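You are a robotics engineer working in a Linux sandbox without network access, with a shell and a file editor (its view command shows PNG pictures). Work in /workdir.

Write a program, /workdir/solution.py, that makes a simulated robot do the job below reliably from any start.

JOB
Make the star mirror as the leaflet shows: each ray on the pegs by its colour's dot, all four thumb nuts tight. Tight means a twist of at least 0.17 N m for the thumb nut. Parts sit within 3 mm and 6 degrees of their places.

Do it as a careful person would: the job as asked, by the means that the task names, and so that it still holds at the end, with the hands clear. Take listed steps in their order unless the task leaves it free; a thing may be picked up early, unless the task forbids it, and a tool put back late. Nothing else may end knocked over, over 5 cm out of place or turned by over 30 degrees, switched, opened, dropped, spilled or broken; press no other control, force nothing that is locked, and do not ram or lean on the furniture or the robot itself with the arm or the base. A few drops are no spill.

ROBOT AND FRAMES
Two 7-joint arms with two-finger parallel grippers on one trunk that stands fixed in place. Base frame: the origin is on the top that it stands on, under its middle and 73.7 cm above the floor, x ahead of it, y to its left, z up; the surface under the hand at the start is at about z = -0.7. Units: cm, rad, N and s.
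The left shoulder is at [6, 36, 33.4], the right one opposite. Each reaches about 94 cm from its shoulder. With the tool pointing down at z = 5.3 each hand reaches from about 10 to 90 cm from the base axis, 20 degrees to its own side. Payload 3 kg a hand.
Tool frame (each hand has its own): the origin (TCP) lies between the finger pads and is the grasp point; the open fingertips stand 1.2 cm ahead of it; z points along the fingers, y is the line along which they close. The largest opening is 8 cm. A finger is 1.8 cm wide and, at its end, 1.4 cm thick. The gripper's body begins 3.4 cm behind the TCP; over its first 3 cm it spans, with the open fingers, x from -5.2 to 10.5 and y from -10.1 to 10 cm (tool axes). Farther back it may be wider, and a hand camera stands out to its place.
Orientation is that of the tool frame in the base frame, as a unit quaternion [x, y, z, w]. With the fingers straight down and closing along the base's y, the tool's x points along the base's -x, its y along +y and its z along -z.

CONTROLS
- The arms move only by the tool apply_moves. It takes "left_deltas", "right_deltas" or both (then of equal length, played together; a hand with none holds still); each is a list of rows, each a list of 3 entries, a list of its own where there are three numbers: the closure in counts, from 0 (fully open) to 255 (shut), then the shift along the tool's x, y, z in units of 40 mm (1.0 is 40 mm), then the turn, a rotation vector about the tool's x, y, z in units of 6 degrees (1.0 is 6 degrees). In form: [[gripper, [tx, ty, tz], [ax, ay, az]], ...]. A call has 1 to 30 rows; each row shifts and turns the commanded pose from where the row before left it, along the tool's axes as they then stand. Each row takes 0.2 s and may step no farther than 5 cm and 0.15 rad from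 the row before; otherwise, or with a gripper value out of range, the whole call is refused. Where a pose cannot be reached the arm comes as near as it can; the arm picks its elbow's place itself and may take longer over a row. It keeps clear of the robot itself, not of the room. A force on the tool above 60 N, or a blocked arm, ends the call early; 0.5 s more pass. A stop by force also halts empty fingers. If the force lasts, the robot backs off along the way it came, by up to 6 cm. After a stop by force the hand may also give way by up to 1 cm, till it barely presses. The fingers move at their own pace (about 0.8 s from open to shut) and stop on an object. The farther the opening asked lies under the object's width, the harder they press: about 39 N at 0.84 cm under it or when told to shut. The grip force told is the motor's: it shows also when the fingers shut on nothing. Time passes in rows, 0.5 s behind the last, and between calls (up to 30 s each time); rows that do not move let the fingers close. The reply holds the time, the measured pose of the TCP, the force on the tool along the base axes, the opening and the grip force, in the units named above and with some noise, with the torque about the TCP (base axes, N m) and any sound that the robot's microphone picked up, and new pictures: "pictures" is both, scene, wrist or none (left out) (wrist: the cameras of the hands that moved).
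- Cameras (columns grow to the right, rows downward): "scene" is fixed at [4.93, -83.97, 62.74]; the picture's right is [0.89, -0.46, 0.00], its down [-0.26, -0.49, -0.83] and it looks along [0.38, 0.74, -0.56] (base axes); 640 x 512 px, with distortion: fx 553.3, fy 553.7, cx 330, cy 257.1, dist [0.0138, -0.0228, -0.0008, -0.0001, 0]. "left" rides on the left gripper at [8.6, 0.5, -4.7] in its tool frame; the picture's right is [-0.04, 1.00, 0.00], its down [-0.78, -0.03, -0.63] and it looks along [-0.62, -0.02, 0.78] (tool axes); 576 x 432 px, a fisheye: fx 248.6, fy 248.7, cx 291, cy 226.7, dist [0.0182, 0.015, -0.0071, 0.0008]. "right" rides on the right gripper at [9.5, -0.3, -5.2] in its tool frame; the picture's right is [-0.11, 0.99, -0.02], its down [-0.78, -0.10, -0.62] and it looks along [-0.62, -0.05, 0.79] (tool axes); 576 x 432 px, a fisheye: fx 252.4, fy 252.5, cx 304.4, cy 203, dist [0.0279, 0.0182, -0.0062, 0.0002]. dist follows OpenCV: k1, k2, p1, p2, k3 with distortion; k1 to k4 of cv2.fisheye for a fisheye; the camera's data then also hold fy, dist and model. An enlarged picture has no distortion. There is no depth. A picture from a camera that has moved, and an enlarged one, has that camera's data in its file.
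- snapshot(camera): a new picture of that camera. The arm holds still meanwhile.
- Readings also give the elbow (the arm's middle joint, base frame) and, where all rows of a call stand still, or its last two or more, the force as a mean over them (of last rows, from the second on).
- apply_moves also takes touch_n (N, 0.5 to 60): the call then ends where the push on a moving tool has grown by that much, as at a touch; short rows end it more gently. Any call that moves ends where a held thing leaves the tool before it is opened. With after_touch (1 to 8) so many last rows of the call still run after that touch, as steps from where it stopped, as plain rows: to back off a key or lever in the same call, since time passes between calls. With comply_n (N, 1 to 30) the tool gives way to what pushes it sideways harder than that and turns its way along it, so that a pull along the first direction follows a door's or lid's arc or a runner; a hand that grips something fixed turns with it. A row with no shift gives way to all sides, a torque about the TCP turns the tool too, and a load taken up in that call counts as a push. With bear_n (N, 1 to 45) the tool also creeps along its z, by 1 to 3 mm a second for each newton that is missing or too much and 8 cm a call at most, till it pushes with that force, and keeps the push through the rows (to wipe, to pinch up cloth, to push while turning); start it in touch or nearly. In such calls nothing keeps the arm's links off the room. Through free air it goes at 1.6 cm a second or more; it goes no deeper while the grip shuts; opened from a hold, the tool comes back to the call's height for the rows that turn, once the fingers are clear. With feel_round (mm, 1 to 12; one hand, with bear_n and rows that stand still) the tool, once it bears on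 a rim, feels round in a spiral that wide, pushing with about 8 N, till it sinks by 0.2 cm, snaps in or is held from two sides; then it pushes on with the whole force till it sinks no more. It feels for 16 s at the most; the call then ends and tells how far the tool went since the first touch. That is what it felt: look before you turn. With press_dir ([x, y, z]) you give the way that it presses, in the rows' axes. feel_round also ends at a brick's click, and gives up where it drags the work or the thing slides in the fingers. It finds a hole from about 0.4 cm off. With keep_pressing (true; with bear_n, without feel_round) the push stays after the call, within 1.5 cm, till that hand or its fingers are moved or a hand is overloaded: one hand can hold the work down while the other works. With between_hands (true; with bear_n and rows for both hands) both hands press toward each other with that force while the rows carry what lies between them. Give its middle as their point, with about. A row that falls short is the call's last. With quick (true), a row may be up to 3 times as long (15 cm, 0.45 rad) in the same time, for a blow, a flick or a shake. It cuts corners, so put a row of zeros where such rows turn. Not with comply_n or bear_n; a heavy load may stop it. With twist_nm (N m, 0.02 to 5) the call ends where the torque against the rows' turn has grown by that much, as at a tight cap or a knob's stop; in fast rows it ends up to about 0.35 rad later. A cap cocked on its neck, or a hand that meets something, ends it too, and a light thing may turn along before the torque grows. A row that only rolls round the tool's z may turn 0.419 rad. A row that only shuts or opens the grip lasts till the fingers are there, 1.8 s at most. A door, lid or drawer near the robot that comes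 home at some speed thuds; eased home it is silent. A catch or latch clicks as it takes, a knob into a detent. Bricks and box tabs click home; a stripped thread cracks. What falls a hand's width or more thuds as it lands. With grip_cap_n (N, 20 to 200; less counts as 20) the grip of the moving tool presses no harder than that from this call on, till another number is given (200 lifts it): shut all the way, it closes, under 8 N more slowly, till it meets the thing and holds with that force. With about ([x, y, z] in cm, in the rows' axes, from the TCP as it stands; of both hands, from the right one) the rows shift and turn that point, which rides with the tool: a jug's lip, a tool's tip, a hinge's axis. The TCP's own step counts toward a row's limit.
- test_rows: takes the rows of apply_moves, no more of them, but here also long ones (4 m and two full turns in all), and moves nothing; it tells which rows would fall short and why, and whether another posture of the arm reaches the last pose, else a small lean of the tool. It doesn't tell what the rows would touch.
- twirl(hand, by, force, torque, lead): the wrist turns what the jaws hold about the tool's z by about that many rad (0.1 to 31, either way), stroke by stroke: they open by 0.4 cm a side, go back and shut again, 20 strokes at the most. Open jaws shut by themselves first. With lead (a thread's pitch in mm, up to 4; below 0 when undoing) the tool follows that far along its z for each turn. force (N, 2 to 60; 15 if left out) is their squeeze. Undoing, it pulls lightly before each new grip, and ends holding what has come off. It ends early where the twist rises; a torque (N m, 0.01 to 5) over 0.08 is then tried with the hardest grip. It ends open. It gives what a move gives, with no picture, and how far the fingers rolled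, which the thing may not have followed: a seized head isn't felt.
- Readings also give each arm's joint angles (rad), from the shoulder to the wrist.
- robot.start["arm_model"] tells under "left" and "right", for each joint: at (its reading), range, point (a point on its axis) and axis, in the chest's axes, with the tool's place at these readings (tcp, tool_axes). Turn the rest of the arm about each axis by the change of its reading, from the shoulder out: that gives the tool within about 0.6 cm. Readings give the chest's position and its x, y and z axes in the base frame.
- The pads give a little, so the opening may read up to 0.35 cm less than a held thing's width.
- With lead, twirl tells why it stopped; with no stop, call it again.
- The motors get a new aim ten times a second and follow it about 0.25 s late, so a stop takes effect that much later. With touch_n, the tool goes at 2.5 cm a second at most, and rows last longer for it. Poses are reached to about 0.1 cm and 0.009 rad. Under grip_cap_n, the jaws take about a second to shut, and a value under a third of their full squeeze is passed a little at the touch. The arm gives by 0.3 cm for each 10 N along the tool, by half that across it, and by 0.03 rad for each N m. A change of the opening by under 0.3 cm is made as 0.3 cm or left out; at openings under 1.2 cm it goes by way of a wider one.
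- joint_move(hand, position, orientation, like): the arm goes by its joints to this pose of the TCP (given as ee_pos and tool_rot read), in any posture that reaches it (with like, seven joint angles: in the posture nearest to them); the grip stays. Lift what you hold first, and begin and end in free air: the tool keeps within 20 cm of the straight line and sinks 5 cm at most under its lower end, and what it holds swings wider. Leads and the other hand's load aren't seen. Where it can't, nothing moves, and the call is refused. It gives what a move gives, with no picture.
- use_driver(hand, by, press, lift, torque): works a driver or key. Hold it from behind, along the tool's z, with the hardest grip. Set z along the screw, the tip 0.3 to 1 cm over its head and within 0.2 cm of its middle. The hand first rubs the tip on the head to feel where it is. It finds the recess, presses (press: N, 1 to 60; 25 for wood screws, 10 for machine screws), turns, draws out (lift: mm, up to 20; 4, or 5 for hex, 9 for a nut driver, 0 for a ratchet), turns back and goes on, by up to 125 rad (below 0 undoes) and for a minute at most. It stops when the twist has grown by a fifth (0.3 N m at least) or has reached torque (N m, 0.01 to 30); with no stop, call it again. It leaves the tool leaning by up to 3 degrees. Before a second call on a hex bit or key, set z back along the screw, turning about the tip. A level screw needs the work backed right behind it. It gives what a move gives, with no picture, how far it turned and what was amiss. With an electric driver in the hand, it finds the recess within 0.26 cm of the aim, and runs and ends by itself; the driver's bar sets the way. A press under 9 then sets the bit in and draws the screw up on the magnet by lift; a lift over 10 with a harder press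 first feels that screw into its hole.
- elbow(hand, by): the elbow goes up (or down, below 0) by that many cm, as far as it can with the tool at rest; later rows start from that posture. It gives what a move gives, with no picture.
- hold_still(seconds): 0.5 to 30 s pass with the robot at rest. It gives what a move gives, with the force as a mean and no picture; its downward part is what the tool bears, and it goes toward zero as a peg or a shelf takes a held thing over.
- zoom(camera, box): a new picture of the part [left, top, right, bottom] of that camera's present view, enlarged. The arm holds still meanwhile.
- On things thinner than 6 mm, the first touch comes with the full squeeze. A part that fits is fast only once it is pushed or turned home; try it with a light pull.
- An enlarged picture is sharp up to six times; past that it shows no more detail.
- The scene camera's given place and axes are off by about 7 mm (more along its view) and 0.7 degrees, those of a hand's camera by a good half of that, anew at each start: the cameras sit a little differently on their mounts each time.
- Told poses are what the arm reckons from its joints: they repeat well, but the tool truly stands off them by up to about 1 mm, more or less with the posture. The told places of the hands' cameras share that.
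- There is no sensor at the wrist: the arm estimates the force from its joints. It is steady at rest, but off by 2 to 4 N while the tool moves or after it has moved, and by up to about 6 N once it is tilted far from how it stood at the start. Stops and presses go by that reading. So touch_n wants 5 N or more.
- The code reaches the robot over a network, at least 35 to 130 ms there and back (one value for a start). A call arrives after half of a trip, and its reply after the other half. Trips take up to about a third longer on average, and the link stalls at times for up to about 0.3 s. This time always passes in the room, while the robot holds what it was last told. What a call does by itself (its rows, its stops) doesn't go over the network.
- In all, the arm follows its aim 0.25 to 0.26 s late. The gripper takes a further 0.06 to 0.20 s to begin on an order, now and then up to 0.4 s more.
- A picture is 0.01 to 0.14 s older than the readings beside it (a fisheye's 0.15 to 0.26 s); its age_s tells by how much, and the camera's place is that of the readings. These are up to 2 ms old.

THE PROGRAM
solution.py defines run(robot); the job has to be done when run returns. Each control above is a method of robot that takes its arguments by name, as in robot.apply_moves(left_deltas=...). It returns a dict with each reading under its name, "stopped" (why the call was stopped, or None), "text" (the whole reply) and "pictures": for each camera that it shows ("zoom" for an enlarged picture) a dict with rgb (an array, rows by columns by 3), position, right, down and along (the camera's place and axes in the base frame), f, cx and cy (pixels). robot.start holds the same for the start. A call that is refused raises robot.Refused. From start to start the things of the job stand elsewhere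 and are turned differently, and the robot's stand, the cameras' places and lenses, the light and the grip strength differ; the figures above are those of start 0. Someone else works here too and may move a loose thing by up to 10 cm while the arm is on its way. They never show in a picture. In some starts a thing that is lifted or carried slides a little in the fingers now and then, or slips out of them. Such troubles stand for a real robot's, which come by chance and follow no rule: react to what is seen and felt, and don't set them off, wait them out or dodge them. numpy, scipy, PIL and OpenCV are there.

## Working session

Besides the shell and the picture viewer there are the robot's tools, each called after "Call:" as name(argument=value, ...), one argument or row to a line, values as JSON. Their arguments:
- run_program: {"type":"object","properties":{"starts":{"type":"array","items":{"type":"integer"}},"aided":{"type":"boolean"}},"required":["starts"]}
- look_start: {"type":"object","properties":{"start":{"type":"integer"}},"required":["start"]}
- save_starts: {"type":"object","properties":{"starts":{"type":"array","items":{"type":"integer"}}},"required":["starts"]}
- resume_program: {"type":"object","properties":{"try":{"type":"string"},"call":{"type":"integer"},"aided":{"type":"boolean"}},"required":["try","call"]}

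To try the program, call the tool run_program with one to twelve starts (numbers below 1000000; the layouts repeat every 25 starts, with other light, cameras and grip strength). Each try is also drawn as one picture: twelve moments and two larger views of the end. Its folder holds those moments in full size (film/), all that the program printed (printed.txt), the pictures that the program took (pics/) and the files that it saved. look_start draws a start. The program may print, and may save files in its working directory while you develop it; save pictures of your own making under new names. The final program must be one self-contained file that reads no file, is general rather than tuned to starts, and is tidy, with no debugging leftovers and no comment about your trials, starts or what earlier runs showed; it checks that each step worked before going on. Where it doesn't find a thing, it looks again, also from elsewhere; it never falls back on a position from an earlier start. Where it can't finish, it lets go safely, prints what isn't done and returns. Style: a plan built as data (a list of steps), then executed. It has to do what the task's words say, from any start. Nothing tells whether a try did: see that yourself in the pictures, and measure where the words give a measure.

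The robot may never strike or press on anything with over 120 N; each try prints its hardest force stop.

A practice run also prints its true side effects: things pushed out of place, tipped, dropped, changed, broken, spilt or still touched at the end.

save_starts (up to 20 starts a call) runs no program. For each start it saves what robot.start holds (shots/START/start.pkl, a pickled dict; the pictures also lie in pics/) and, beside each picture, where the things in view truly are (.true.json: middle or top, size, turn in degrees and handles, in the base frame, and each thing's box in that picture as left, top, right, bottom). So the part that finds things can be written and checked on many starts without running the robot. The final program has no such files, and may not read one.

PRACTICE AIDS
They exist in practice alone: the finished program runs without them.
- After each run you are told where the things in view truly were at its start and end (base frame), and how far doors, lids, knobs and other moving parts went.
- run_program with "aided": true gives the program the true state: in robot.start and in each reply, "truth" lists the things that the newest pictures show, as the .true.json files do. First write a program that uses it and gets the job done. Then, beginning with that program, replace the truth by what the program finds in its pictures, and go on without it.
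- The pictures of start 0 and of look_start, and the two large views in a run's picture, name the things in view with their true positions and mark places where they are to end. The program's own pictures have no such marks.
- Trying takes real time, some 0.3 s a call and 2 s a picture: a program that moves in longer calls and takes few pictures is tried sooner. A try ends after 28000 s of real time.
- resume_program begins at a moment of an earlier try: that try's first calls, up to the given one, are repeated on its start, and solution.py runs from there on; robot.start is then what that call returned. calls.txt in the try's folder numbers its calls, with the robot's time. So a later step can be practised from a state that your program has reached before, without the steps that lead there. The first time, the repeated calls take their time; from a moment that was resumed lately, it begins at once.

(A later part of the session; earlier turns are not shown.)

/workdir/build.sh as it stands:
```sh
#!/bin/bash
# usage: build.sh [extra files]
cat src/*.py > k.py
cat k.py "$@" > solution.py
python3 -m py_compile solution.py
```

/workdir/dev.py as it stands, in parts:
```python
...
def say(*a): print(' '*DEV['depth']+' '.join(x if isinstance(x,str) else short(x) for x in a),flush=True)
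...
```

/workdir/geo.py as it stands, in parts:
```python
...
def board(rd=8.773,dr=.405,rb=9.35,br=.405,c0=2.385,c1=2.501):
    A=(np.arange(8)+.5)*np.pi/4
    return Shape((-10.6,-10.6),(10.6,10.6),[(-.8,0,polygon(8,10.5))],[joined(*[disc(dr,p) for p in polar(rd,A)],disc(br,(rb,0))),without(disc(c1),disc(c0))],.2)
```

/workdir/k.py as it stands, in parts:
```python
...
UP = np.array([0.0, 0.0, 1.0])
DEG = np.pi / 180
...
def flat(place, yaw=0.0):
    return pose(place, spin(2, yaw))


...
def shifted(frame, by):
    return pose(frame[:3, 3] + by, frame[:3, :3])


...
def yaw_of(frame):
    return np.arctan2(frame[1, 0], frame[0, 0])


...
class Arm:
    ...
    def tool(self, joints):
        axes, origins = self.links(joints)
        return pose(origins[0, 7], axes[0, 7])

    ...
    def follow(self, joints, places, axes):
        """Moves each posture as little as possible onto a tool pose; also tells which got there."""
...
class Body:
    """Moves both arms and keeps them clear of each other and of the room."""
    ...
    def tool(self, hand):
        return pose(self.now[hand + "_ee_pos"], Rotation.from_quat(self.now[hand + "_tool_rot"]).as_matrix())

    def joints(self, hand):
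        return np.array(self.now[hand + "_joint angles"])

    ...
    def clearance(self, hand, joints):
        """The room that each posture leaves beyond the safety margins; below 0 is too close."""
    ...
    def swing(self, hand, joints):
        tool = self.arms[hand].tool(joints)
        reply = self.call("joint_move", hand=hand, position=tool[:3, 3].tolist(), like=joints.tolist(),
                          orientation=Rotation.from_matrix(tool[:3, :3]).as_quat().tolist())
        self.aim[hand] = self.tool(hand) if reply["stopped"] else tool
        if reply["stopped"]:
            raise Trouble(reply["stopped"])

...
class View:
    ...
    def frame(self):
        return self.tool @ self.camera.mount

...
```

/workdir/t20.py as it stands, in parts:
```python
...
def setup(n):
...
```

```bash
cd /workdir && cat src/g_find.py src/h_bench.py
```

```text
# ---------------------------------------------------------------- finding things

SURE = 0.8                                          # a score that needs no second guess
LYING = np.array([2, 2, 0.3, 0.02, 0.02, 0.5])      # how far a pose may be off: shifts and turns
LOOSE = np.array([2, 2, 1.0, 0.3, 0.3, 0.5])


class Chart:
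    """A view redrawn as a flat map of a plane, for matching outlines at every place at once."""

    def __init__(self, view, plane, half, cell):
        self.view, self.plane, self.cell = view, plane, cell
        self.half = np.ceil(np.broadcast_to(half, 2) / cell).astype(int)
        x, y = np.meshgrid(*[np.arange(-n, n + 1) * cell for n in self.half])
        self.points = apply(plane, np.stack([x, y, 0 * x], -1))
        self.pixels = view.project(self.points)
        self.open = view.shows(self.pixels) & ~view.behind_hand(self.points)
        self.blur = max(0.4 * cell * view.magnification(plane[:3, 3]), 0.3)
        rgb = self.draw(view.soft)
        gx, gy = (cv2.Sobel(rgb, -1, *order) / 4 for order in ((1, 0), (0, 1)))
        energy = (gx * gx + gy * gy).sum(-1)
        strength = self.open / (energy + (4 + 0.08 * rgb.max(-1)) ** 2)
        field = np.stack([(gx * gx - gy * gy).sum(-1), 2 * (gx * gy).sum(-1)], -1) * strength[..., None]
        self.grain = cv2.GaussianBlur(field.astype(np.float32), (0, 0), 0.6)

    def draw(self, image):
        return self.view.sample(cv2.GaussianBlur(image, (0, 0), self.blur), self.pixels)

    def sweep(self, image, spots, values):
        """Sums values times the image at spots (cm), for every shift of the spots."""
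        spots = np.rint(spots / self.cell).astype(int)
        size = np.abs(spots).max(0)
        stamp = np.zeros((*(2 * size[::-1] + 1), values.shape[1]), np.float32)
        np.add.at(stamp, tuple((spots + size).T[::-1]), values)
        return sum(cv2.filter2D(image[..., k], -1, stamp[..., k], borderType=cv2.BORDER_CONSTANT)
                   for k in range(values.shape[1])) / len(spots)

    def matches(self, kind, frames, count, allowed, apart=0.0):
        """The best places for a thing turned like one of the frames: (score, frame) pairs."""
        shape, eye = kind.shape, apply(inverse(self.plane), self.view.frame[:3, 3])
        face = shape.face()
        tint = self.draw(self.view.tint(kind.colour))
        rise = np.stack([cv2.Sobel(tint, -1, *order) / 4 for order in ((1, 0), (0, 1))], -1)
        rise *= (self.open / np.hypot(norm(rise), 0.1))[..., None]
        tint = (np.minimum(tint / 0.35, 1) * self.open)[..., None]
        found, wanted = [], allowed(self.points)
        for frame in frames:
            def onto(points):
                points = apply(inverse(self.plane) @ frame, points)
                return (points - points[:, 2:] * (eye - points) / (eye - points)[:, 2:])[:, :2]

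            points, normals, _, fades = shape.facing(apply(inverse(frame), self.view.frame[:3, 3]))
            spots = onto(points)
            x, y = unit(onto(points + 0.01 * np.cross(UP, normals)) - spots).T
            score = 0.6 * (self.sweep(self.grain, spots, np.c_[y * y - x * x, -2 * x * y])
                           + np.maximum(self.sweep(rise, spots, np.c_[-y * fades, x * fades]), 0))
            if not kind.glossy:
                score *= self.sweep(tint, onto(face), np.ones((len(face), 1)))
            peaks = wanted & (score > 0.12) & (score == cv2.dilate(score, np.ones((7, 7))))
            for place, value in zip(self.points[peaks], score[peaks]):
                found.append((value, place, frame))
        best = []
        for value, place, frame in sorted(found, key=lambda f: -f[0]):
            if len(best) < count and all(norm(place - taken) >= apart for _, taken, _ in best):
                best.append((value, place, frame))
        return [(value, shifted(frame, place - self.plane[:3, 3])) for value, place, frame in best]


@dataclass
class Sighting:
    frame: np.ndarray
    score: float            # the share of its outline in sight that the picture confirms


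def solve(edges, misses, start, spread, slack):
    """The unknowns that best bring edges onto their matches, heedless of those over slack pixels off."""
    unknowns, trust = np.array(start), np.concatenate([e.weights for e in edges])
    for _ in range(2):
        off = misses(unknowns)
        rates = np.stack([(misses(unknowns + step) - off) / 1e-4 for step in 1e-4 * np.eye(len(start))], 1)
        step = np.zeros(len(start))
        for _ in range(6):
            weighed = rates.T * trust / (slack ** 2 + (off + rates @ step) ** 2)
            step = -np.linalg.solve(weighed @ rates + np.diag(spread ** -2), weighed @ off + unknowns / spread ** 2)
        unknowns += step
    return unknowns


def fit(kind, frame, view, spread, reaches, others=()):
    """Moves a thing's outline onto the edges in a view."""
    pivot = pose(kind.shape.middle)
    start, six = frame @ pivot, np.zeros(6)
    eye, size = inverse(view.frame) @ start, view.magnification(start[:3, 3])
    spread = np.r_[spread[:5], min(spread[5], 1 / kind.folds)]

    def misses(six):
        return edges.misses(eye @ nudge(six) @ inverse(pivot))

    for reach in reaches:
        edges = view.edges(kind, frame, reach, others)
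        six = solve([edges], misses, six, spread, max(0.7, 0.35 * reach * size))
        frame = start @ nudge(six) @ inverse(pivot)
    agree = np.sqrt(edges.weights) * (np.abs(misses(six)) < 0.7 + 0.015 * size)
    edge_on = unit(apply(inverse(frame), view.frame[:3, 3]))[2] < 0.25
    return Sighting(frame, 0 if edge_on else agree.sum() / max(len(agree), 0.15 * len(kind.shape.points)))


def colour_share(kind, frame, view, others=()):
    """How much of a thing's face shows its colour."""
    points = apply(frame, kind.shape.face())
    pixels = view.project(points)
    pixels = pixels[view.shows(pixels) & ~view.hides(points, others)]
    return (view.sample(view.tint(kind.colour), pixels[None]) > 0.2).mean() if len(pixels) else 0


def crown(kind):
    """The middle of a thing's top, in its own frame."""
    return np.array([*kind.shape.middle[:2], kind.shape.high[2]])


def attitudes(kind, frame, cell, yaw_range, tilt=0.0):
    """The frame turned about the thing's crown in even steps, and tilted to all sides."""
    top, step = pose(crown(kind)), 4 * cell / kind.shape.radius
    steps = round(min(yaw_range, np.pi / kind.folds) / step)
    leans = polar(tilt, np.arange(8 if tilt else 1) * np.pi / 4)
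    return [frame @ top @ nudge(np.r_[0, 0, 0, lean]) @ flat((0, 0, 0), k * step) @ inverse(top)
            for lean in leans for k in range(-steps, steps + 1)]


def locate(kind, frame, view, within, yaw_range, spread=LOOSE, tilts=(), others=()):
    """Finds a thing that is within some cm and rad of a pose, or else tilted or off in depth."""
    cell = max(0.02 + 0.018 * kind.shape.radius, 1 / view.magnification(frame[:3, 3]))
    top = apply(frame, crown(kind))
    chart = Chart(view, pose(top), within + 1.3 * kind.shape.radius + kind.shape.high[2], cell)
    sight, best = unit(top - view.frame[:3, 3]), Sighting(frame, 0)

    def starts():
        guesses = [(0, 0)] + [(0, depth) for depth in (-0.7, 0.7) if tilts] + [(tilt, 0) for tilt in tilts]
        for tilt, depth in guesses:
            frames = attitudes(kind, shifted(frame, depth * sight), cell, yaw_range, tilt)
            yield from (start for _, start in chart.matches(kind, frames, 3, lambda p: norm(p - top) < within))
            if not tilt and not depth:
                yield frame

    for start in starts():
        sighting = fit(kind, start, view, spread, cell * np.array([4, 3, 2, 1.4, 1, 0.6]), others)
        if not kind.glossy:
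            sighting.score *= min(1, colour_share(kind, sighting.frame, view, others) / 0.7)
        best = max(best, sighting, key=lambda s: s.score)
        if best.score > SURE:
            break
    return best


def spot(kind, view, plane, half, allowed):
    """Likely places of things of a kind that lie on a plane: (score, frame) pairs."""
    cell = 0.06 + 0.035 * kind.shape.radius
    chart = Chart(view, plane @ pose(crown(kind)), half, cell)
    return chart.matches(kind, attitudes(kind, plane, cell, np.pi), kind.count + 2, allowed, 1.8)


# ---------------------------------------------------------------- what lies where

FOUND = 0.55        # the least score of a thing that counts as seen


@dataclass(eq=False)
class Seat:
    """Where a part belongs, on the nominal backboard."""
    kind: str
    frame: np.ndarray
    folds: int = 1          # in how many ways the hand may be turned there
    floor: float = -0.1     # the fingertips go no lower than this
    proud: float = 0.0      # the part stands this much higher until it is screwed down


@dataclass(eq=False)
class Part:
    kind: Kind
    frame: np.ndarray
    seat: Seat = None                               # set once the part is seen to lie there
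    misses: list = field(default_factory=list)      # the tool poses at which a grip failed

    @property
    def centre(self):
        return apply(self.frame, self.kind.shape.middle)


class Bench:
    """Finds the backboard and the parts with the hand cameras and keeps track of them."""

    def __init__(self, body):
        self.body = body
        self.cameras = {hand: Camera(body.now["pictures"][hand], body.tool(hand)) for hand in HANDS}
        self.nominal = make_kit()
        self.board, self.parts = None, []
        self.rescale(0.95)

    def rescale(self, scale):
        self.scale = scale
        self.kit = {name: kind.scaled(scale) for name, kind in self.nominal.items()}

    def on_board(self, frame):
        """Turns a pose on the nominal backboard into one in the base frame."""
        return self.board @ pose(frame[:3, 3] * self.scale, frame[:3, :3])

    def solids(self, but=None):
        return [(part.kind.shape, part.frame) for part in self.parts if part is not but]

    def look(self, hand, centre=None, radius=0.0):
        """A picture by a hand's camera; with a centre, enlarged around that place."""
        body, camera = self.body, self.cameras[hand]
        body.rest(hand)
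        if centre is not None:
            eye = inverse(body.tool(hand) @ camera.mount)
            seen = apply(eye, centre)
            pixels = camera.lens.pixels(seen + polar(radius, np.arange(8) * np.pi / 4))
            size = np.array(camera.lens.rgb.shape[1::-1])
            box = np.clip([pixels.min(0), pixels.max(0)], 0, size - 1).astype(int)
            if seen[2] > 0.4 * norm(seen) and np.diff(box, axis=0).min() > 12:
                picture = body.call("zoom", camera=hand, box=box.ravel().tolist())["pictures"]["zoom"]
                return View(picture, camera, body.width(hand))
        return View(body.call("snapshot", camera=hand)["pictures"][hand], camera, body.width(hand))

    def sight(self, hand, kind, frame, within, yaw_range, **options):
        view = self.look(hand, apply(frame, kind.shape.middle), 1.05 * kind.shape.radius + within)
        return locate(kind, frame, view, within, yaw_range, **options)

    def shades(self, view, image, points):
        """The mean of an image in small patches of the backboard, given by their nominal places."""
        patches = points[:, None] + polar(0.2, np.arange(6))
        return view.sample(image, view.project(apply(self.board, patches * self.scale))).mean(1)

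    def find_board(self):
        kind = self.kit["backboard"]
        for shift in LOOKOUT_SHIFTS:
            self.body.park(shift)
            spots = []
            for hand in HANDS:
                found = spot(kind, self.look(hand), pose((40, 0, 1)), (35, 60), lambda p: p[..., 0] > 10)
                spots += [(abs(frame[1, 3] - self.body.tool(hand)[1, 3]), hand, frame) for _, frame in found[:1]]
            for _, hand, frame in sorted(spots, key=lambda s: s[0]):
                view = self.look(hand, frame[:3, 3], 14)
                sighting = locate(kind, frame, view, 2, np.pi, spread=LYING * (1, 1, 10, 1, 1, 1))
                if sighting.score > FOUND:
                    self.board = sighting.frame
                    corners = np.arange(8) * np.pi / 4
                    brown = corners[self.shades(view, view.soft, polar(STRAP_DOT, corners)).sum(1).argmin()]
                    self.board = self.body.room = flat(frame[:3, 3], yaw_of(sighting.frame) + brown)
                    return
        raise Trouble("the backboard is nowhere in sight")

    def calibrate(self, hand):
        """Measures a camera's mount and colour cast, and the board's pose and scale, from several sides."""
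        body, camera, kind = self.body, self.cameras[hand], self.kit["backboard"]
        side, views, seen = np.sign(body.arms[hand].shoulder[1]), [], []
        for x, y, z, yaw in ((0, 5, 19, 0), (0, 5, 10, 0), (0, -4, 10, 0), (0, 0, 9, -1.2), (0, 0, 9, 1.2), (0, 0, 8, 0)):
            body.travel(hand, [pointing_down(self.board[:3, 3] + (x, side * y, z), side * yaw)])
            view = self.look(hand, self.board[:3, 3], 9.5)
            sighting = locate(kind, self.board, view, 2.5, 0.05, tilts=(0,))
            if sighting.score > FOUND:
                views.append(view)
                seen.append(inverse(view.frame) @ sighting.frame)
        if len(views) < 5:
            raise Trouble(f"the {hand} camera does not see the backboard well")

        def costs(x):
            mount, board = camera.told_mount @ nudge(x[:6]), self.board @ flat(x[6:9], x[9])
            gaps = [gap(board, view.tool @ mount @ pose(frame[:3, 3] * (1 + x[10]), frame[:3, :3]))
                    for view, frame in zip(views, seen)]
            return np.r_[(gaps / np.repeat([0.02, 0.002], 3)).ravel(), x[:6] / np.repeat([0.5, 0.01], 3)]

        x = least_squares(costs, np.zeros(11), method="lm").x
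        camera.mount, self.board = camera.told_mount @ nudge(x[:6]), self.board @ flat(x[6:9], x[9])
        self.rescale(self.scale * (1 + x[10]))
        white = np.median([self.shades(view, view.soft, polar(3.4, RAY_ANGLES)) for view in views], (0, 1))
        camera.white = (white / white.max()).astype(np.float32)
        self.feel_height(hand)

    def feel_height(self, hand):
        """Touches the board's middle with the fingertips, which ties the camera's heights to theirs."""
        body, centre = self.body, self.board[:3, 3]
        way = [pointing_down(centre + (TIP + z) * UP, yaw_of(self.board)) for z in (6, 2, -2)]
        body.open_to(hand, 0.6)
        body.travel(hand, way[:2])
        body.slide(hand, way[1])
        if not body.slide(hand, way[2], 0.2, TOUCH):
            raise Trouble("the fingers did not find the backboard")
        rise = (body.tool(hand)[2, 3] - TIP - centre[2]) * UP
        self.board = body.room = shifted(self.board, rise)
        self.cameras[hand].mount = shifted(self.cameras[hand].mount, -rise)
        body.slide(hand, way[0])

    def measure(self):
        """Finds the backboard and calibrates both cameras on it, the nearer one last."""
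        body = self.body
        for hand in HANDS:
            body.rise(hand, 35 if self.board is None else 8)
            body.open_to(hand, 8)
        self.find_board()
        for hand in sorted(HANDS, key=lambda hand: hand == self.near_hand()):
            body.park()
            self.calibrate(hand)

    def near_hand(self):
        return HANDS[int(self.body.room[1, 3] < 0)]

    def refresh_board(self, hand):
        """Measures the board anew, which also takes up the arm's own error in this posture."""
        kind, view = self.kit["backboard"], self.look(hand)
        spread = np.array([0.1, 0.1, 0.05, 0.0002, 0.0002, 0.01])
        sighting = max((fit(kind, self.board, view, spread, (*wide, 0.3, 0.2, 0.1), self.solids())
                        for wide in ((), (0.8, 0.5))), key=lambda s: s.score)
        if sighting.score > FOUND:
            before, self.board = self.board, flat(sighting.frame[:3, 3], yaw_of(sighting.frame))
            for part in self.parts:
                if part.seat:
                    part.frame = self.board @ inverse(before) @ part.frame

    def overlook(self):
        """Brings a camera to where it sees all of the backboard, and tells whose it is."""
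        body, hand = self.body, self.near_hand()
        tool = pointing_down(body.room[:3, 3] + (3, 0, 16), 0, 20 * DEG)
        if norm(gap(tool, body.tool(hand))) > 0.5:
            body.park()
            body.open_to(hand, 8)
            body.travel(hand, [tool])
            self.refresh_board(hand)
        return hand

    def dot_colours(self):
        view = self.look(self.overlook(), self.board[:3, 3], 11)
        pink, teal = (self.shades(view, view.tint(colour), polar(RAY_DOT, RAY_ANGLES)) for colour in ("pink", "teal"))
        if (pink > teal).sum() != 4:
            raise Trouble("the colours of the dots are not clear")
        return ["pink" if more else "teal" for more in pink > teal]

    def revisit(self, hand, part, within, yaw_range):
        """Looks at a part again and tells how far it has moved; forgets it if it is not there."""
        sighting = self.sight(hand, part.kind, part.frame, within, yaw_range, tilts=(0.3,), others=self.solids(but=part))
        if sighting.score < FOUND:
            self.parts.remove(part)
            raise Trouble(f"the {part.kind.name} is not seen where it was expected")
        moved, part.frame = norm(sighting.frame[:3, 3] - part.frame[:3, 3]), sighting.frame
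        return moved

    def offsets(self, part, seat):
        """How far a part is off a seat: sideways, by its turn (at its rim), and upward (at its highest)."""
        off, radius = inverse(self.on_board(seat.frame)) @ part.frame, part.kind.shape.radius
        return np.array([norm(off[:2, 3]), radius * abs(wrap(yaw_of(off), 2 * np.pi / part.kind.folds)),
                         off[2, 3] + radius * tilt_of(off)])

    def knows(self, kind, frame, view):
        """Whether what looks like a new part is a known one of its kind, or the eye of the strap."""
        for part in self.parts:
            if part.kind is kind or part.kind.name == "hanger strap":
                points = apply(inverse(part.frame) @ frame, kind.shape.face())
                eyes = np.broadcast_to(apply(inverse(part.frame), view.frame[:3, 3]), points.shape)
                if (part.kind.shape.stops(eyes, points - eyes).mean() > 0.45
                        or norm(part.centre - apply(frame, kind.shape.middle)) < 1.5):
                    return True
        return False

    def lacking(self, kinds):
        return [kind for kind in kinds if sum(part.kind is kind for part in self.parts) < kind.count]

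    def take_stock(self):
        """Finds all the parts, the nuts last, when the strap is known."""
        _, *large, nuts = self.kit.values()
        self.survey(large)
        self.survey([nuts])

    def survey(self, kinds):
        """Looks over the table, from several places if need be, for the parts not yet known."""
        places = [(0, -25, -0.8), (0, 25, -0.8), (0, 0, 0.4), (0, -45, -0.8), (0, 45, -0.8)]
        tiles = apply(self.board, places + [(-20, y, -1.5) for y in (-25, 25, -45, 45, 0)])

        def allowed(points):
            return apply(inverse(self.board), points)[..., 0] < 24

        for shift, crosswise, tile in itertools.product(LOOKOUT_SHIFTS, (False, True), tiles):
            if not self.lacking(kinds):
                return
            hand = HANDS[int((tile[1] < 0) != crosswise)]
            self.body.park(shift)
            self.body.open_to(hand, 8)
            view = self.look(hand, tile, 19)
            for kind in self.lacking(kinds):
                for score, frame in spot(kind, view, flat(tile, yaw_of(self.board)), 20, allowed):
                    if score > 0.26 and self.lacking([kind]) and not self.knows(kind, frame, view):
                        sighting = self.sight(hand, kind, frame, 1.2, 0.2 * kind.folds, tilts=(0.3, 0.6))
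                        if sighting.score > FOUND and not self.knows(kind, sighting.frame, view):
                            self.parts.append(Part(kind, sighting.frame))
```

```bash
cd /workdir && cat dev.py x2.py x3.py t20.py t21.py lg.sh tr.sh ed.py; ls runs; nproc; free -g
```

```text
# ---- development logging
import sys,pickle,time,traceback,functools
np.set_printoptions(suppress=True,precision=2,linewidth=200)
DEV=dict(n=0,depth=0,body=None)
def short(x):
    if isinstance(x,np.ndarray) and x.shape==(4,4): return '<%.2f %.2f %.2f y%.1f t%.1f>'%(*x[:3,3],yaw_of(x)/DEG,min(tilt_of(x),np.pi-tilt_of(x))/DEG)
    if isinstance(x,Kind): return x.name
    if isinstance(x,Part): return x.kind.name+short(x.frame)
    if isinstance(x,Sighting): return 'S%.2f%s'%(x.score,short(x.frame))
    if isinstance(x,(float,np.floating)): return '%.2f'%x
    if isinstance(x,(list,tuple)): return '['+' '.join(short(y) for y in x[:8])+']'
    if isinstance(x,(str,int,bool,np.bool_,np.ndarray)) or x is None: return str(x)
    if isinstance(x,Move): return '{%s %s %s}'%(x.hand,short(x.part),short(x.hold))
    if isinstance(x,Seat): return str(Step('',x))[5:].replace(' degrees from the brown dot','')
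    return ''
def say(*a): print(' '*DEV['depth']+' '.join(x if isinstance(x,str) else short(x) for x in a),flush=True)
def logged(f,enter=True):
    @functools.wraps(f)
    def g(*a,**k):
        head=f.__name__+' '+' '.join(short(x) for x in a)
        if enter: say('%s @%.0f #%d'%(head,DEV['body'].now['clock'] if DEV['body'] else 0,DEV['n']))
        DEV['depth']+=1
        try: r=f(*a,**k)
        except Exception as e: say('!!',f.__name__,repr(e)); raise
        finally: DEV['depth']-=1
        if not enter: say(head,'->',r)
        elif r is not None: say(' ->',r)
        return r
    return g
_call=Body.call
def call(self,name,**k):
    DEV['body']=self
    try: r=_call(self,name,**k)
    except Refusal as e:
        say('ODD refused',name,str(e)[:300],*([self.joints(k['hand']),np.array(k['like'])] if 'like' in k else [])); raise
    DEV['n']+=1
    if name=='joint_move' and np.abs(self.joints(k['hand'])-k['like']).max()>.15: say('ODD posture',self.joints(k['hand']),np.array(k['like']))
    odd=[l[:200] for l in r['text'].split('\n') if l and not l.startswith(('left_','right_','clock','chest','head pan','left joints','right joints','stopped')) and name not in('zoom','snapshot')]
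    if r.get('stopped') or odd: say('  #%d'%DEV['n'],name,str(r.get('stopped'))[:100],'ODD '+' | '.join(odd) if odd else '',*[self.tool(h) for h in HANDS if h+'_deltas' in k or k.get('hand')==h])
    return r
Body.call=call
_locate=locate
def locate(kind,frame,view,*a,**k):
    t=time.time(); r=_locate(kind,frame,view,*a,**k); say('locate #%d'%DEV['n'],kind,frame,'->',r,'d',gap(frame,r.frame)*[1,1,1,57,57,57],'%.1fs'%(time.time()-t))
    im=view.rgb[...,::-1].astype('u1').copy()
    for p in view.outline(kind.shape,r.frame,k.get('others',()))[1]: cv2.circle(im,tuple(np.rint(p).astype(int)),1,(0,255,0),-1)
    cv2.putText(im,'%d %.2f'%(DEV['n'],r.score),(5,25),0,.9,(0,0,255),2); cv2.imwrite('v%04d.jpg'%DEV['n'],im)
    if r.score<.75:
        v=copy.copy(view); v.tints={}; v.soft=None; v.rgb=v.rgb.astype('u1'); c=v.camera; v.camera=None
        pickle.dump((kind.name,kind.shape.radius,frame,vars(v),c.mount,c.white,a,{x:y for x,y in k.items() if x!='others'},[(s.high,f) for s,f in k.get('others',())]),open('v%04d.pkl'%DEV['n'],'wb'))
    return r
def instrument(cls,names,enter=True):
    for n in names.split():
        if hasattr(cls,n): setattr(cls,n,logged(getattr(cls,n),enter))
instrument(Bench,'find_board calibrate survey dot_colours')
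instrument(Fitter,'fit check pick insert press tighten straddle set_down relay recover')
instrument(Fitter,'choose confirm wrench',False)
_of=Bench.offsets
def of(self,part,seat):
    r=_of(self,part,seat)
    if sys._getframe(1).f_code.co_name in('confirm','tighten'): say('offsets',r)
    return r
Bench.offsets=of
_wr=Fitter.wrench
def wr(self,hand):
    DEV['tw']=[]; r=_wr(self,hand); say('twists',' '.join(DEV['tw'])); return r
Fitter.wrench=wr
_tw=Body.twist
def tw(self,hand):
    r=_tw(self,hand); DEV['tw'].append('%.2f/%.2f'%(r,self.width(hand))); return r
Body.twist=tw
Body.force=lambda s,h:np.array(s.now[h+'_ft_force'])
_ot=Body.open_to
def ot(self,hand,w,**k):
    _ot(self,hand,w,**k)
    if w==0: say('closed',self.width(hand),self.now[hand+'_grip_force'],self.force(hand),self.tool(hand),self.joints(hand)[::2])
Body.open_to=ot
_fit=fit
def fit(*a,**k):
    r=_fit(*a,**k); DEV.setdefault('fs',[]).append(r.score); return r
_rb=Bench.refresh_board
def rb(self,hand):
    b=self.board; DEV['fs']=[]; _rb(self,hand); say('board #%d'%DEV['n'],max(DEV['fs']),gap(b,self.board)[[0,1,2,5]]*[1,1,1,57],'' if b is not self.board else 'FAILED')
Bench.refresh_board=rb
def wrapped(main):
    def run(robot):
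        old=sys.stdout; sys.stdout=open('log.txt','w'); t=time.time()
        try: main(robot)
        except Exception: traceback.print_exc(file=sys.stdout); print('CRASH',file=old)
        finally:
            print('END',time.time()-t,DEV['body'].now['clock']); sys.stdout.close(); sys.stdout=old
    return run
run=wrapped(run)
@wrapped
def run(robot):
    B=Body(robot); B.room=flat((32.8,24.2,1.1),6*DEG); B.closure['left']=255; h='left'
    a=np.array([-0.63,0.07,0.15,2.89,-0.07,0.18,-0.2]); b=np.array([-0.18,0.17,0.79,2.76,2.69,-0.28,0.75]); c=np.array([1.09,0.17,-0.79,2.76,-2.69,-0.28,-0.41])
    def go(q):
        try: B.swing(h,q); say('ok',B.joints(h),B.tool(h),B.clearance(h,q[None]),B.now['clock'])
        except Refusal: say('   at',B.arms[h].tool(q),B.clearance(h,q[None]))
    for q in np.linspace(a,b,7)[1:]: go(q)
    go(a)
    for q in np.linspace(b,a,3)[1:]: go(q)
    for q in np.linspace(a,c,4)[1:]: go(q)
from k import *
import k,pickle,json,glob,sys,time
np.set_printoptions(suppress=True,precision=2,linewidth=200)
class Fake:
    class Refused(Exception): pass
    def __init__(s,n):
        s.start=pickle.load(open(f'shots/{n}/start.pkl','rb')); s.n=0; s.len=0; s.top=0; s.ref=0
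    def put(s,h,q):
        T=s.body.arms[h].tool(q)
        return {h+'_joint angles':list(q),h+'_ee_pos':T[:3,3],h+'_tool_rot':Rotation.from_matrix(T[:3,:3]).as_quat(),'stopped':None}
    def joint_move(s,hand,position,like,orientation):
        q=np.linspace(s.body.joints(hand),like,30); p=s.body.arms[hand].links(q)[1][:,7]
        d=p[-1]-p[0]; t=np.clip((p-p[0])@d/(d@d+1e-9),0,1)
        if norm(p-p[0]-t[:,None]*d).max()>20 or p[:,2].min()<min(p[0,2],p[-1,2])-5: s.ref+=1; raise s.Refused('line')
        s.n+=1; s.len+=np.abs(q[-1]-q[0]).max(); s.top=max(s.top,p[:,2].max()); return s.put(hand,np.array(like))
    def go(s,h,T):
        q=s.body.joints(h); q,ok=s.body.arms[h].follow(q,T[:3,3],T[:3,:3]); s.body.now.update(s.put(h,q[0])); s.body.aim[h]=T
def things(n):
    T=[]
    for f in glob.glob(f'shots/{n}/pics/*.true.json'):
        for t in json.load(open(f))['things']:
            if not any(t['name']==u['name'] and norm(np.subtract(t['centre'],u['centre']))<.3 for u in T): T.append(t)
    return T
KIT=make_kit(); k.make_kit=lambda:KIT
def setup(n):
    R=Fake(n); B=R.body=Body(R); N=Bench(B); T=things(n)
    b=[t for t in T if 'leaf' in t['name']][0]; r=[t for t in T if 'ray' in t['name']]; N.rescale(r[0]['size'][0]/11.32); s=N.scale; y=(b['yaw']+90)*DEG
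    N.board=B.room=flat((*np.mean([t['centre'][:2] for t in r],0),r[0]['foot_top_z'][0]+.1),y)
    for t in T:
        nm=t['name'].split()[-1]
        if nm in('ray','strap','mirror','ring','nut'):
            f=flat((*t['centre'][:2],t['foot_top_z'][0]),(t['yaw']+(90 if nm=='strap' else 0))*DEG)
            N.parts.append(Part([q for q in N.kit.values() if q.name.endswith(nm)][0],f@pose((-1.4*s,0,0)) if nm=='ray' else f))
    for h in HANDS: R.go(h,shifted(B.tool(h),UP*(36-B.tool(h)[2,3])))
    B.park(); return R,B,N,Fitter(B,N)
if __name__=='__main__':
  jit=float(sys.argv[1]); rng=np.random.default_rng(int(sys.argv[2])); S=[]
  for n in map(int,sys.argv[3:]):
    R,B,N,F=setup(n); seats=[s.seat for s in make_plan(['pink']*8) if s.action=='check']; home=dict(B.now)
    for p in N.parts:
        if jit: p.frame=shifted(p.frame,polar(rng.uniform(0,jit),rng.uniform(0,7)))@flat((0,0,0),rng.normal(0,.3))
        seat=rng.choice([s for s in seats if s.kind==p.kind.name]); t=time.time()
        m=F.choose(p,seat); tc=time.time()-t
        if not m: print(n,'NO MOVE',p.kind.name,p.centre); continue
        h=m.hand; B.now[h+'_width']=m.grip.width
        try:
            st='pick'; w=[backed(p.frame@m.hold,z) for z in (HOVER,0)]; B.travel(h,w); q0=B.joints(h); F.carry(m); R.go(h,shifted(w[1],5.5*UP))
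            R.n=R.len=R.top=0
            st='carry'; B.travel(h,way_down(N.on_board(seat.frame)@m.turn@m.hold)); q1=B.joints(h); c=(R.n,R.len,R.top); B.load[h]=np.zeros((0,3))
            st='park'; B.park(); S.append([*c,abs(q0[4])>1.6,abs(q1[4])>1.6,(np.pi-tilt_of(m.hold))/DEG,tc,time.time()-t-tc])
            if c[2]>30: print(n,'high',p.kind.name,h,p.centre,q0,q1,np.array(S[-1]))
        except Trouble as e:
            print(n,st,p.kind.name,p.centre,e,B.joints(h),'%.1fs'%(time.time()-t)); B.load[h]=np.zeros((0,3)); B.now=dict(home)
  S=np.array(S); print(len(S),'moves len top flip flip lean tchoose troute'); print(S.mean(0)); print(np.percentile(S,(50,90,100),axis=0))
from t20 import *
R,B,N,F=setup(10); seats=[s.seat for s in make_plan(['pink']*8) if s.action=='check']
p=min(N.parts,key=lambda p:norm(p.frame[:2,3]-(36.4,51.5))); seat=seats[5]
m=F.choose(p,seat); print(m.hand,yaw_of(m.hold)/DEG,tilt_of(m.hold)/DEG)
for h in HANDS:
  for g in p.kind.grips[:2]:
    for lean in (0,.17,-.17):
        T=N.on_board(seat.frame)@g.tool(N.scale,lean); P=p.frame@g.tool(N.scale,lean)
        st=B.stances(h,way_down(T)); print(h,g.yaw,lean,'pick %.1f'%F.effort(h,way_down(P)),len(B.arms[h].postures(T)),[(round(c,1),q) for c,q in st[:2]])
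R,B,N,F=setup(2); p=[p for p in N.parts if p.kind.name=='mirror'][0]; seat=seats[9]
m=F.choose(p,seat); h=m.hand; print(h,yaw_of(m.hold)/DEG,yaw_of(N.on_board(seat.frame)@m.turn@m.hold)/DEG); print(B.stances(h,way_down(N.on_board(seat.frame)@m.turn@m.hold))); print(B.stances(h,way_down(p.frame@m.hold)))
#!/bin/bash
sed 's/\(locate #[0-9]*\) [a-z ]*<[^>]*> -> /\1 /; s/stopped in row.*the commanded */touch /; s/  */ /g' $1/log.txt | cut -c1-${2:-170}
#!/bin/bash
for d in "$@"; do echo "== $d $(grep -h 'END\|assembled\|Not done' $d/log.txt | tr '\n' ' ')"; grep -n "^ *Trouble\|ODD\|FAILED\|Traceb" $d/log.txt | cut -c1-180 | head -${N:-12}; done
def sub(p,*pairs):
    s=open(p).read()
    for a,b in pairs:
        assert a in s,(p,a); s=s.replace(a,b)
    open(p,'w').write(s)
def span(p,a,b,new):
    s=open(p).read(); i=s.index(a); j=s.index(b,i+1) if b else len(s)
    open(p,'w').write(s[:i]+new+s[j:])
002_start5
004_start5
005_start55
006_start7
007_start7
008_start32
009_start10
009_start5
010_start25
010_start26
010_start28
010_start36
010_start4
010_start7
010_start8
010_start9
011_start32
011_start35
011_start50
012_start29
013_start29
014_start29
015_start27
015_start30
015_start35
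015_start50
016_start27
016_start30
016_start35
016_start50
017_start35
018_start35
2
               total        used        free      shared  buff/cache   available
Mem:               3           0           3           0           0           3
Swap:              0           0           0
```

View /workdir/start0/pics/000_scene.png

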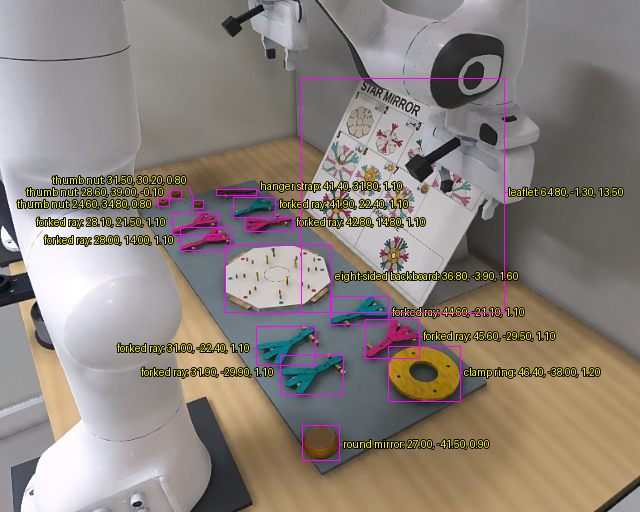

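```bash
cd /workdir && grep -h "ODD refused\|ODD posture" runs/016*/log.txt runs/017*/log.txt runs/018*/log.txt | sed 's/^ *//' | cut -c1-330 | sort | uniq -c | sort -rn | head -40; cat runs/018*/log.txt | cut -c1-300
```

```text
      2 ODD refused joint_move it found no way there; nothing moved [-0.63  0.07  0.15  2.89 -0.07  0.18 -0.2 ] [-0.18  0.17  0.79  2.76  2.69 -0.28  0.75]
      2 ODD refused joint_move it found no way there; nothing moved [-0.63  0.07  0.15  2.89 -0.07  0.18 -0.2 ] [ 1.09  0.17 -0.79  2.76 -2.69 -0.28 -0.41]
      2 ODD refused joint_move it found no way there; nothing moved [-0.17  0.17  0.79  2.76  2.67 -0.28  0.78] [-0.63  0.07  0.15  2.89 -0.07  0.18 -0.2 ]
      1 ODD refused joint_move it found no way there; nothing moved [-0.17  0.17  0.79  2.76  2.67 -0.28  0.78] [-0.41  0.12  0.47  2.83  1.31 -0.05  0.28]
      1 ODD refused joint_move it found no way there; nothing moved [-0.17  0.17  0.79  2.76  2.67 -0.28  0.78] [-0.06  0.1  -0.16  2.85 -0.94  0.03 -0.27]
      1 ODD refused joint_move it found no way there; nothing moved [-0.17  0.17  0.79  2.76  2.67 -0.28  0.78] [ 1.09  0.17 -0.79  2.76 -2.69 -0.28 -0.41]
      1 ODD refused joint_move it found no way there; nothing moved [-0.17  0.17  0.79  2.76  2.67 -0.28  0.78] [ 0.52  0.14 -0.48  2.8  -1.82 -0.13 -0.34]
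ok [-0.61  0.09  0.3   2.87  0.35  0.1  -0.01] <40.05 48.53 7.97 y-143.2 t6.2> [7.94] 290.30
ok [-0.48  0.1   0.37  2.85  0.84  0.03  0.12] <41.48 45.56 8.35 y-117.7 t10.7> [5.98] 291.70
ok [-0.46  0.12  0.53  2.83  1.29 -0.05  0.29] <40.79 41.97 8.40 y-92.4 t12.8> [4.72] 293.10
ok [-0.38  0.13  0.63  2.82  1.68 -0.13  0.52] <37.82 37.67 8.10 y-66.8 t11.5> [3.49] 294.40
ok [-0.35  0.15  0.81  2.81  2.11 -0.21  0.74] <32.79 32.35 7.84 y-41.3 t7.7> [4.67] 295.90
ok [-0.17  0.17  0.79  2.76  2.67 -0.28  0.78] <25.95 26.09 8.07 y-16.4 t0.4> [6.11] 297.40
ODD refused joint_move it found no way there; nothing moved [-0.17  0.17  0.79  2.76  2.67 -0.28  0.78] [-0.63  0.07  0.15  2.89 -0.07  0.18 -0.2 ]
   at <36.74 51.33 7.42 y-167.9 t0.2> [10.22]
ODD refused joint_move it found no way there; nothing moved [-0.17  0.17  0.79  2.76  2.67 -0.28  0.78] [-0.41  0.12  0.47  2.83  1.31 -0.05  0.28]
   at <40.76 42.02 8.36 y-92.2 t12.7> [4.72]
ODD refused joint_move it found no way there; nothing moved [-0.17  0.17  0.79  2.76  2.67 -0.28  0.78] [-0.63  0.07  0.15  2.89 -0.07  0.18 -0.2 ]
   at <36.74 51.33 7.42 y-167.9 t0.2> [10.22]
ODD refused joint_move it found no way there; nothing moved [-0.17  0.17  0.79  2.76  2.67 -0.28  0.78] [-0.06  0.1  -0.16  2.85 -0.94  0.03 -0.27]
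   at <42.16 37.65 8.19 y122.9 t10.4> [5.56]
ODD refused joint_move it found no way there; nothing moved [-0.17  0.17  0.79  2.76  2.67 -0.28  0.78] [ 0.52  0.14 -0.48  2.8  -1.82 -0.13 -0.34]
   at <35.37 25.28 7.85 y53.1 t11.1> [4.14]
ODD refused joint_move it found no way there; nothing moved [-0.17  0.17  0.79  2.76  2.67 -0.28  0.78] [ 1.09  0.17 -0.79  2.76 -2.69 -0.28 -0.41]
   at <26.06 26.32 8.10 y-16.2 t0.5> [6.11]
END 13.582108974456787 297.4
```

```bash
cd /workdir && python3 - <<'E'
from t20 import *
for n in range(12):
    R,B,N,F=setup(n)
    print(n,'board',N.board[:3,3].round(1),'yaw %.0f'%(yaw_of(N.board)/DEG),'s %.3f'%N.scale)
    print('   ',' '.join('%s(%.0f,%.0f,%.1f)'%(p.kind.name.split()[-1],*p.frame[:3,3]) for p in N.parts if 'ray' not in p.kind.name))
print(B.arms['left'].low,B.arms['left'].high,B.arms['right'].low,B.arms['right'].high)
E
```

```text
0 board [36.7 -3.8  1. ] yaw 3 s 0.919
    strap(41,32,0.9) mirror(27,-42,0.2) ring(46,-38,0.9) nut(25,35,0.2) nut(32,30,0.2) nut(29,39,-0.7)
1 board [37.7 10.7  1.3] yaw -2 s 0.972
    strap(47,48,1.2) mirror(23,-24,0.4) ring(43,-26,1.2) nut(29,44,0.4) nut(25,56,-0.5) nut(33,45,0.4) nut(46,55,-0.5)
2 board [35.7 -2.2  1.1] yaw -3 s 0.963
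    strap(46,34,1.0) mirror(29,-44,0.3) ring(41,-39,1.0) nut(25,32,0.3) nut(29,39,0.3) nut(33,34,0.3) nut(42,40,0.3)
3 board [37.  18.4  1.5] yaw -1 s 0.972
    strap(46,56,1.4) mirror(21,-21,0.6) ring(44,-19,1.4) nut(18,53,-0.3) nut(24,59,0.6) nut(34,56,0.6) nut(45,64,-0.3)
4 board [38.5  3.5  1.6] yaw -8 s 0.963
    strap(51,39,1.4) mirror(28,-34,0.7) ring(41,-34,1.5) nut(31,40,0.7) nut(36,41,0.7) nut(39,36,0.7) nut(53,47,-0.2)
5 board [34.6  3.6  0.9] yaw 1 s 0.936
    strap(40,39,0.8) mirror(28,-35,0.0) ring(44,-31,0.8) nut(20,38,0.0) nut(22,43,0.0) nut(28,34,0.0) nut(33,49,-0.8)
6 board [36.7 12.5  1.1] yaw -5 s 0.981
    strap(46,49,1.0) mirror(21,-22,0.2) ring(42,-25,1.0) nut(22,58,-0.7) nut(34,49,0.2) nut(39,52,0.2)
7 board [33.3 18.4  0.9] yaw 10 s 0.936
    strap(34,54,0.8) mirror(27,-19,0.1) ring(47,-15,0.8) nut(14,49,0.1) nut(18,60,-0.8) nut(24,55,0.1) nut(31,59,0.1)
8 board [33.  22.9  1.1] yaw 2 s 0.972
    strap(39,60,1.0) mirror(18,-15,-0.7) ring(43,-13,1.0) nut(17,55,0.2) nut(17,62,0.2) nut(27,56,0.2) nut(31,65,0.2)
9 board [36.7 -0.1  1.5] yaw -6 s 0.919
    strap(47,34,1.4) mirror(25,-44,-0.1) ring(40,-36,1.4) nut(32,36,0.7) nut(36,45,-0.1) nut(35,33,0.7) nut(42,39,0.7)
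10 board [32.8 24.1  1.1] yaw 6 s 0.945
    strap(37,61,1.0) mirror(21,-18,-0.9) ring(44,-11,1.0) nut(18,58,0.2) nut(15,61,0.2) nut(24,59,0.2) nut(32,67,-0.9)
11 board [38.4 13.9  1. ] yaw -14 s 0.963
    strap(55,48,0.9) mirror(17,-26,-0.8) ring(37,-23,0.9) nut(31,48,0.1) nut(35,61,-0.8) nut(44,45,0.1) nut(45,54,0.1)
[-2.86 -1.73 -2.86  0.1  -2.86 -0.58 -3.65] [2.86 1.73 2.86 3.04 2.86 3.12 2.08] [-2.86 -1.73 -2.86  0.1  -2.86 -0.58 -3.65] [2.86 1.73 2.86 3.04 2.86 3.12 2.08]
```

```bash
cd /workdir && cat > x3.py <<'E'
@wrapped
def run(robot):
    B=Body(robot); B.room=flat((32.8,24.2,1.1),6*DEG); B.closure['left']=255; h='left'
    a=np.array([-0.63,0.07,0.15,2.89,-0.07,0.18,-0.2]); b=np.array([-0.18,0.17,0.79,2.76,2.69,-0.28,0.75]); c=np.array([1.09,0.17,-0.79,2.76,-2.69,-0.28,-0.41])
    def go(q,tag=''):
        try: B.swing(h,q); say('ok',tag,B.joints(h),B.tool(h),B.clearance(h,q[None]),B.now['clock']); return True
        except Refusal: say('   REFUSED',tag,B.arms[h].tool(q),B.clearance(h,q[None])); return False
    at=lambda t:a+(b-a)*t
    for t in (.33,.5,.6,.7,.8,.9):
        if go(at(t),'a->%.2f'%t):
            if not go(a,'back'):
                for u in np.linspace(t,0,6)[1:]: go(at(u),'piece %.2f'%u)
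    for u in np.linspace(0,1,11)[1:]: go(at(u),'piece %.2f'%u)
    for t in (.8,.7,.6):
        if go(at(t),'b->%.2f'%t):
            if not go(b,'back'):
                for u in np.linspace(t,1,4)[1:]: go(at(u),'piece %.2f'%u)
    for u in np.linspace(1,0,8)[1:]: go(at(u),'piece %.2f'%u)
    A=B.arms[h]
    def up(q,z):
        T=shifted(A.tool(q),z*UP); return A.follow(q,T[:3,3],T[:3,:3])[0][0]
    for z in (4,10):
        go(up(a,z),'up a'); 
        if go(up(b,z),'up b %d'%z): go(up(a,z),'up a')
E
./build.sh dev.py x3.py
```

```text
(no output)
```

Call:
resume_program(
  try="016_start35",
  call=243,
)

```text
start 35: the program ran to its end; ended at 334 s after 35 calls; force stops 0; side effects: sm ray4 is still touched; picture: runs/019_start35/film.png
truly, at the start (base frame, cm): forked ray middle [28.3, -3.4, 1.2], turned -176.0 degrees; forked ray middle [37.8, 43.7, 1.2], turned 10.0 degrees; forked ray middle [27.1, 5.3, 1.2], turned -178.0 degrees; forked ray middle [42.3, 6.2, 1.2], turned -168.0 degrees; forked ray middle [23.8, 41.6, 1.2], turned 15.0 degrees; forked ray middle [37.4, 51.7, 1.2], turned 12.0 degrees; forked ray middle [23.0, 49.9, 1.2], turned -173.0 degrees; forked ray middle [42.6, -2.1, 1.2], turned 13.0 degrees; hanger strap middle [37.2, 60.9, 1.2], turned -105.0 degrees; round mirror middle [20.8, -18.5, 0.8], turned 36.0 degrees; clamp ring middle [44.1, -11.1, 1.3], turned -83.0 degrees; thumb nut middle [17.7, 58.3, 0.8], turned -176.0 degrees; thumb nut middle [14.9, 60.7, 0.8], turned -8.0 degrees; thumb nut middle [23.6, 58.9, 0.8], turned -1.0 degrees; thumb nut middle [31.6, 67.2, 0.1], turned 104.0 degrees; leaflet middle [59.3, 27.0, 12.9], turned -84.0 degrees
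truly, at the end (base frame, cm): forked ray middle [36.7, 17.1, 1.3], turned -61.0 degrees; forked ray middle [35.2, 32.0, 1.3], turned 73.0 degrees; forked ray middle [25.7, 20.4, 1.3], turned -152.0 degrees; forked ray middle [42.3, 6.2, 1.2], turned -168.0 degrees; forked ray middle [40.1, 28.1, 1.3], turned 29.0 degrees; forked ray middle [37.3, 51.5, 16.5], turned 12.0 degrees; forked ray middle [29.0, 31.5, 1.3], turned 117.0 degrees; forked ray middle [42.6, -2.1, 1.2], turned 13.0 degrees; hanger strap middle [37.2, 60.9, 1.2], turned -105.0 degrees; round mirror middle [20.8, -18.5, 0.8], turned 36.0 degrees; clamp ring middle [44.1, -11.1, 1.3], turned -83.0 degrees; thumb nut middle [17.7, 58.3, 0.8], turned -176.0 degrees; thumb nut middle [14.9, 60.7, 0.8], turned -8.0 degrees; thumb nut middle [23.6, 58.9, 0.8], turned -1.0 degrees; thumb nut middle [31.6, 67.2, 0.1], turned 104.0 degrees; eight-sided backboard middle [32.9, 24.2, 1.6], turned -85.0 degrees
```

```bash
cd /workdir && grep -v "ODD refused" runs/019*/log.txt | cut -c1-200
```

```text
ok a->0.33 [-0.5   0.1   0.38  2.85  0.85  0.03  0.1 ] <41.50 45.60 8.36 y-118.2 t10.9> [6.] 290.90
ok back [-0.5   0.07  0.04  2.89 -0.01  0.18 -0.25] <36.70 51.30 7.46 y-168.1 t0.1> [10.22] 292.90
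ok a->0.50 [-0.39  0.12  0.46  2.83  1.31 -0.05  0.28] <40.70 42.02 8.37 y-92.2 t12.7> [4.72] 295.50
ODD posture [-0.48  0.07  0.01  2.89  0.    0.18 -0.25] [-0.63  0.07  0.15  2.89 -0.07  0.18 -0.2 ]
ok back [-0.48  0.07  0.01  2.89  0.    0.18 -0.25] <36.72 51.37 7.45 y-167.6 t0.1> [10.22] 298.10
ok a->0.60 [-0.29  0.12  0.47  2.82  1.56 -0.09  0.39] <39.28 39.53 8.18 y-77.5 t12.4> [3.91] 301.20
ok back [-0.58  0.07  0.11  2.89 -0.05  0.18 -0.22] <36.66 51.36 7.39 y-167.9 t0.1> [10.22] 304.20
   REFUSED a->0.70 <36.97 36.71 7.98 y-61.8 t11.1> [3.48]
   REFUSED a->0.80 <33.94 33.54 7.81 y-46.4 t8.6> [4.2]
   REFUSED a->0.90 <30.24 30.00 7.81 y-31.3 t5.0> [5.88]
ok piece 0.10 [-0.56  0.08  0.19  2.88  0.18  0.14 -0.09] <39.01 49.63 7.84 y-153.4 t3.8> [9.29] 305.60
ok piece 0.20 [-0.55  0.09  0.28  2.86  0.45  0.09  0.01] <40.56 48.01 8.10 y-138.0 t7.2> [7.39] 306.70
ok piece 0.30 [-0.56  0.1   0.4   2.85  0.72  0.04  0.1 ] <41.35 46.21 8.34 y-122.9 t10.1> [6.2] 307.90
ok piece 0.40 [-0.45  0.11  0.4   2.84  1.02 -0.01  0.19] <41.44 44.27 8.45 y-107.4 t11.9> [5.69] 309.00
ok piece 0.50 [-0.43  0.12  0.49  2.83  1.28 -0.04  0.3 ] <40.73 42.05 8.33 y-92.1 t12.6> [4.72] 310.10
ok piece 0.60 [-0.39  0.13  0.56  2.81  1.58 -0.1   0.38] <39.24 39.50 8.18 y-77.3 t12.4> [3.91] 311.30
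ok piece 0.70 [-0.31  0.13  0.6   2.82  1.79 -0.14  0.55] <36.93 36.67 7.96 y-61.9 t10.9> [3.48] 312.40
ok piece 0.80 [-0.38  0.16  0.79  2.8   2.06 -0.2   0.64] <33.94 33.52 7.83 y-46.2 t8.3> [4.2] 313.60
ok piece 0.90 [-0.23  0.16  0.73  2.77  2.41 -0.24  0.66] <30.23 30.04 7.82 y-31.2 t5.0> [5.88] 314.70
ok piece 1.00 [-0.21  0.17  0.82  2.76  2.66 -0.28  0.79] <26.00 26.14 8.09 y-16.6 t0.5> [6.11] 315.90
ok b->0.80 [-0.25  0.15  0.64  2.78  2.16 -0.19  0.53] <33.97 33.62 7.82 y-46.4 t8.6> [4.2] 317.40
ok back [-0.21  0.17  0.83  2.76  2.66 -0.28  0.78] <25.93 26.10 8.11 y-16.7 t0.4> [6.11] 318.90
ok b->0.70 [-0.34  0.14  0.62  2.79  1.9  -0.15  0.42] <36.99 36.67 8.00 y-61.7 t11.1> [3.48] 321.00
ok back [-0.26  0.18  0.9   2.77  2.61 -0.28  0.85] <25.95 26.11 8.08 y-16.7 t0.6> [6.11] 322.90
   REFUSED b->0.60 <39.26 39.53 8.19 y-77.0 t12.5> [3.91]
ok piece 0.86 [-0.28  0.15  0.75  2.79  2.24 -0.22  0.69] <31.93 31.51 7.79 y-37.8 t6.8> [5.06] 324.20
ok piece 0.71 [-0.36  0.14  0.65  2.8   1.9  -0.15  0.48] <36.55 36.32 8.00 y-59.4 t10.8> [3.51] 325.60
ok piece 0.57 [-0.4   0.13  0.54  2.81  1.52 -0.09  0.32] <39.88 40.25 8.37 y-81.4 t12.9> [4.23] 326.90
ok piece 0.43 [-0.42  0.11  0.41  2.84  1.1  -0.02  0.22] <41.36 43.60 8.45 y-103.0 t12.2> [5.33] 328.10
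ok piece 0.29 [-0.44  0.1   0.27  2.85  0.74  0.06  0.05] <41.33 46.46 8.32 y-125.0 t9.7> [6.33] 329.40
ok piece 0.14 [-0.56  0.08  0.23  2.87  0.31  0.12 -0.05] <39.77 48.94 7.99 y-146.3 t5.5> [8.39] 330.80
ok piece 0.00 [-0.56  0.07  0.08  2.89 -0.07  0.18 -0.19] <36.69 51.32 7.42 y-168.0 t0.5> [10.22] 332.00
ok up a [-0.68 -0.1   0.24  2.9   0.06  0.34 -0.29] <36.78 51.28 11.46 y-167.9 t0.2> [10.43] 333.10
   REFUSED up b 4 <25.97 26.12 12.10 y-16.5 t0.5> [4.]
ok up a [-0.8  -0.34  0.39  2.89  0.23  0.58 -0.41] <36.70 51.36 17.41 y-167.9 t0.3> [10.51] 334.30
   REFUSED up b 10 <25.97 26.14 18.10 y-16.5 t0.5> [4.08]
END 60.355286836624146 334.3
```

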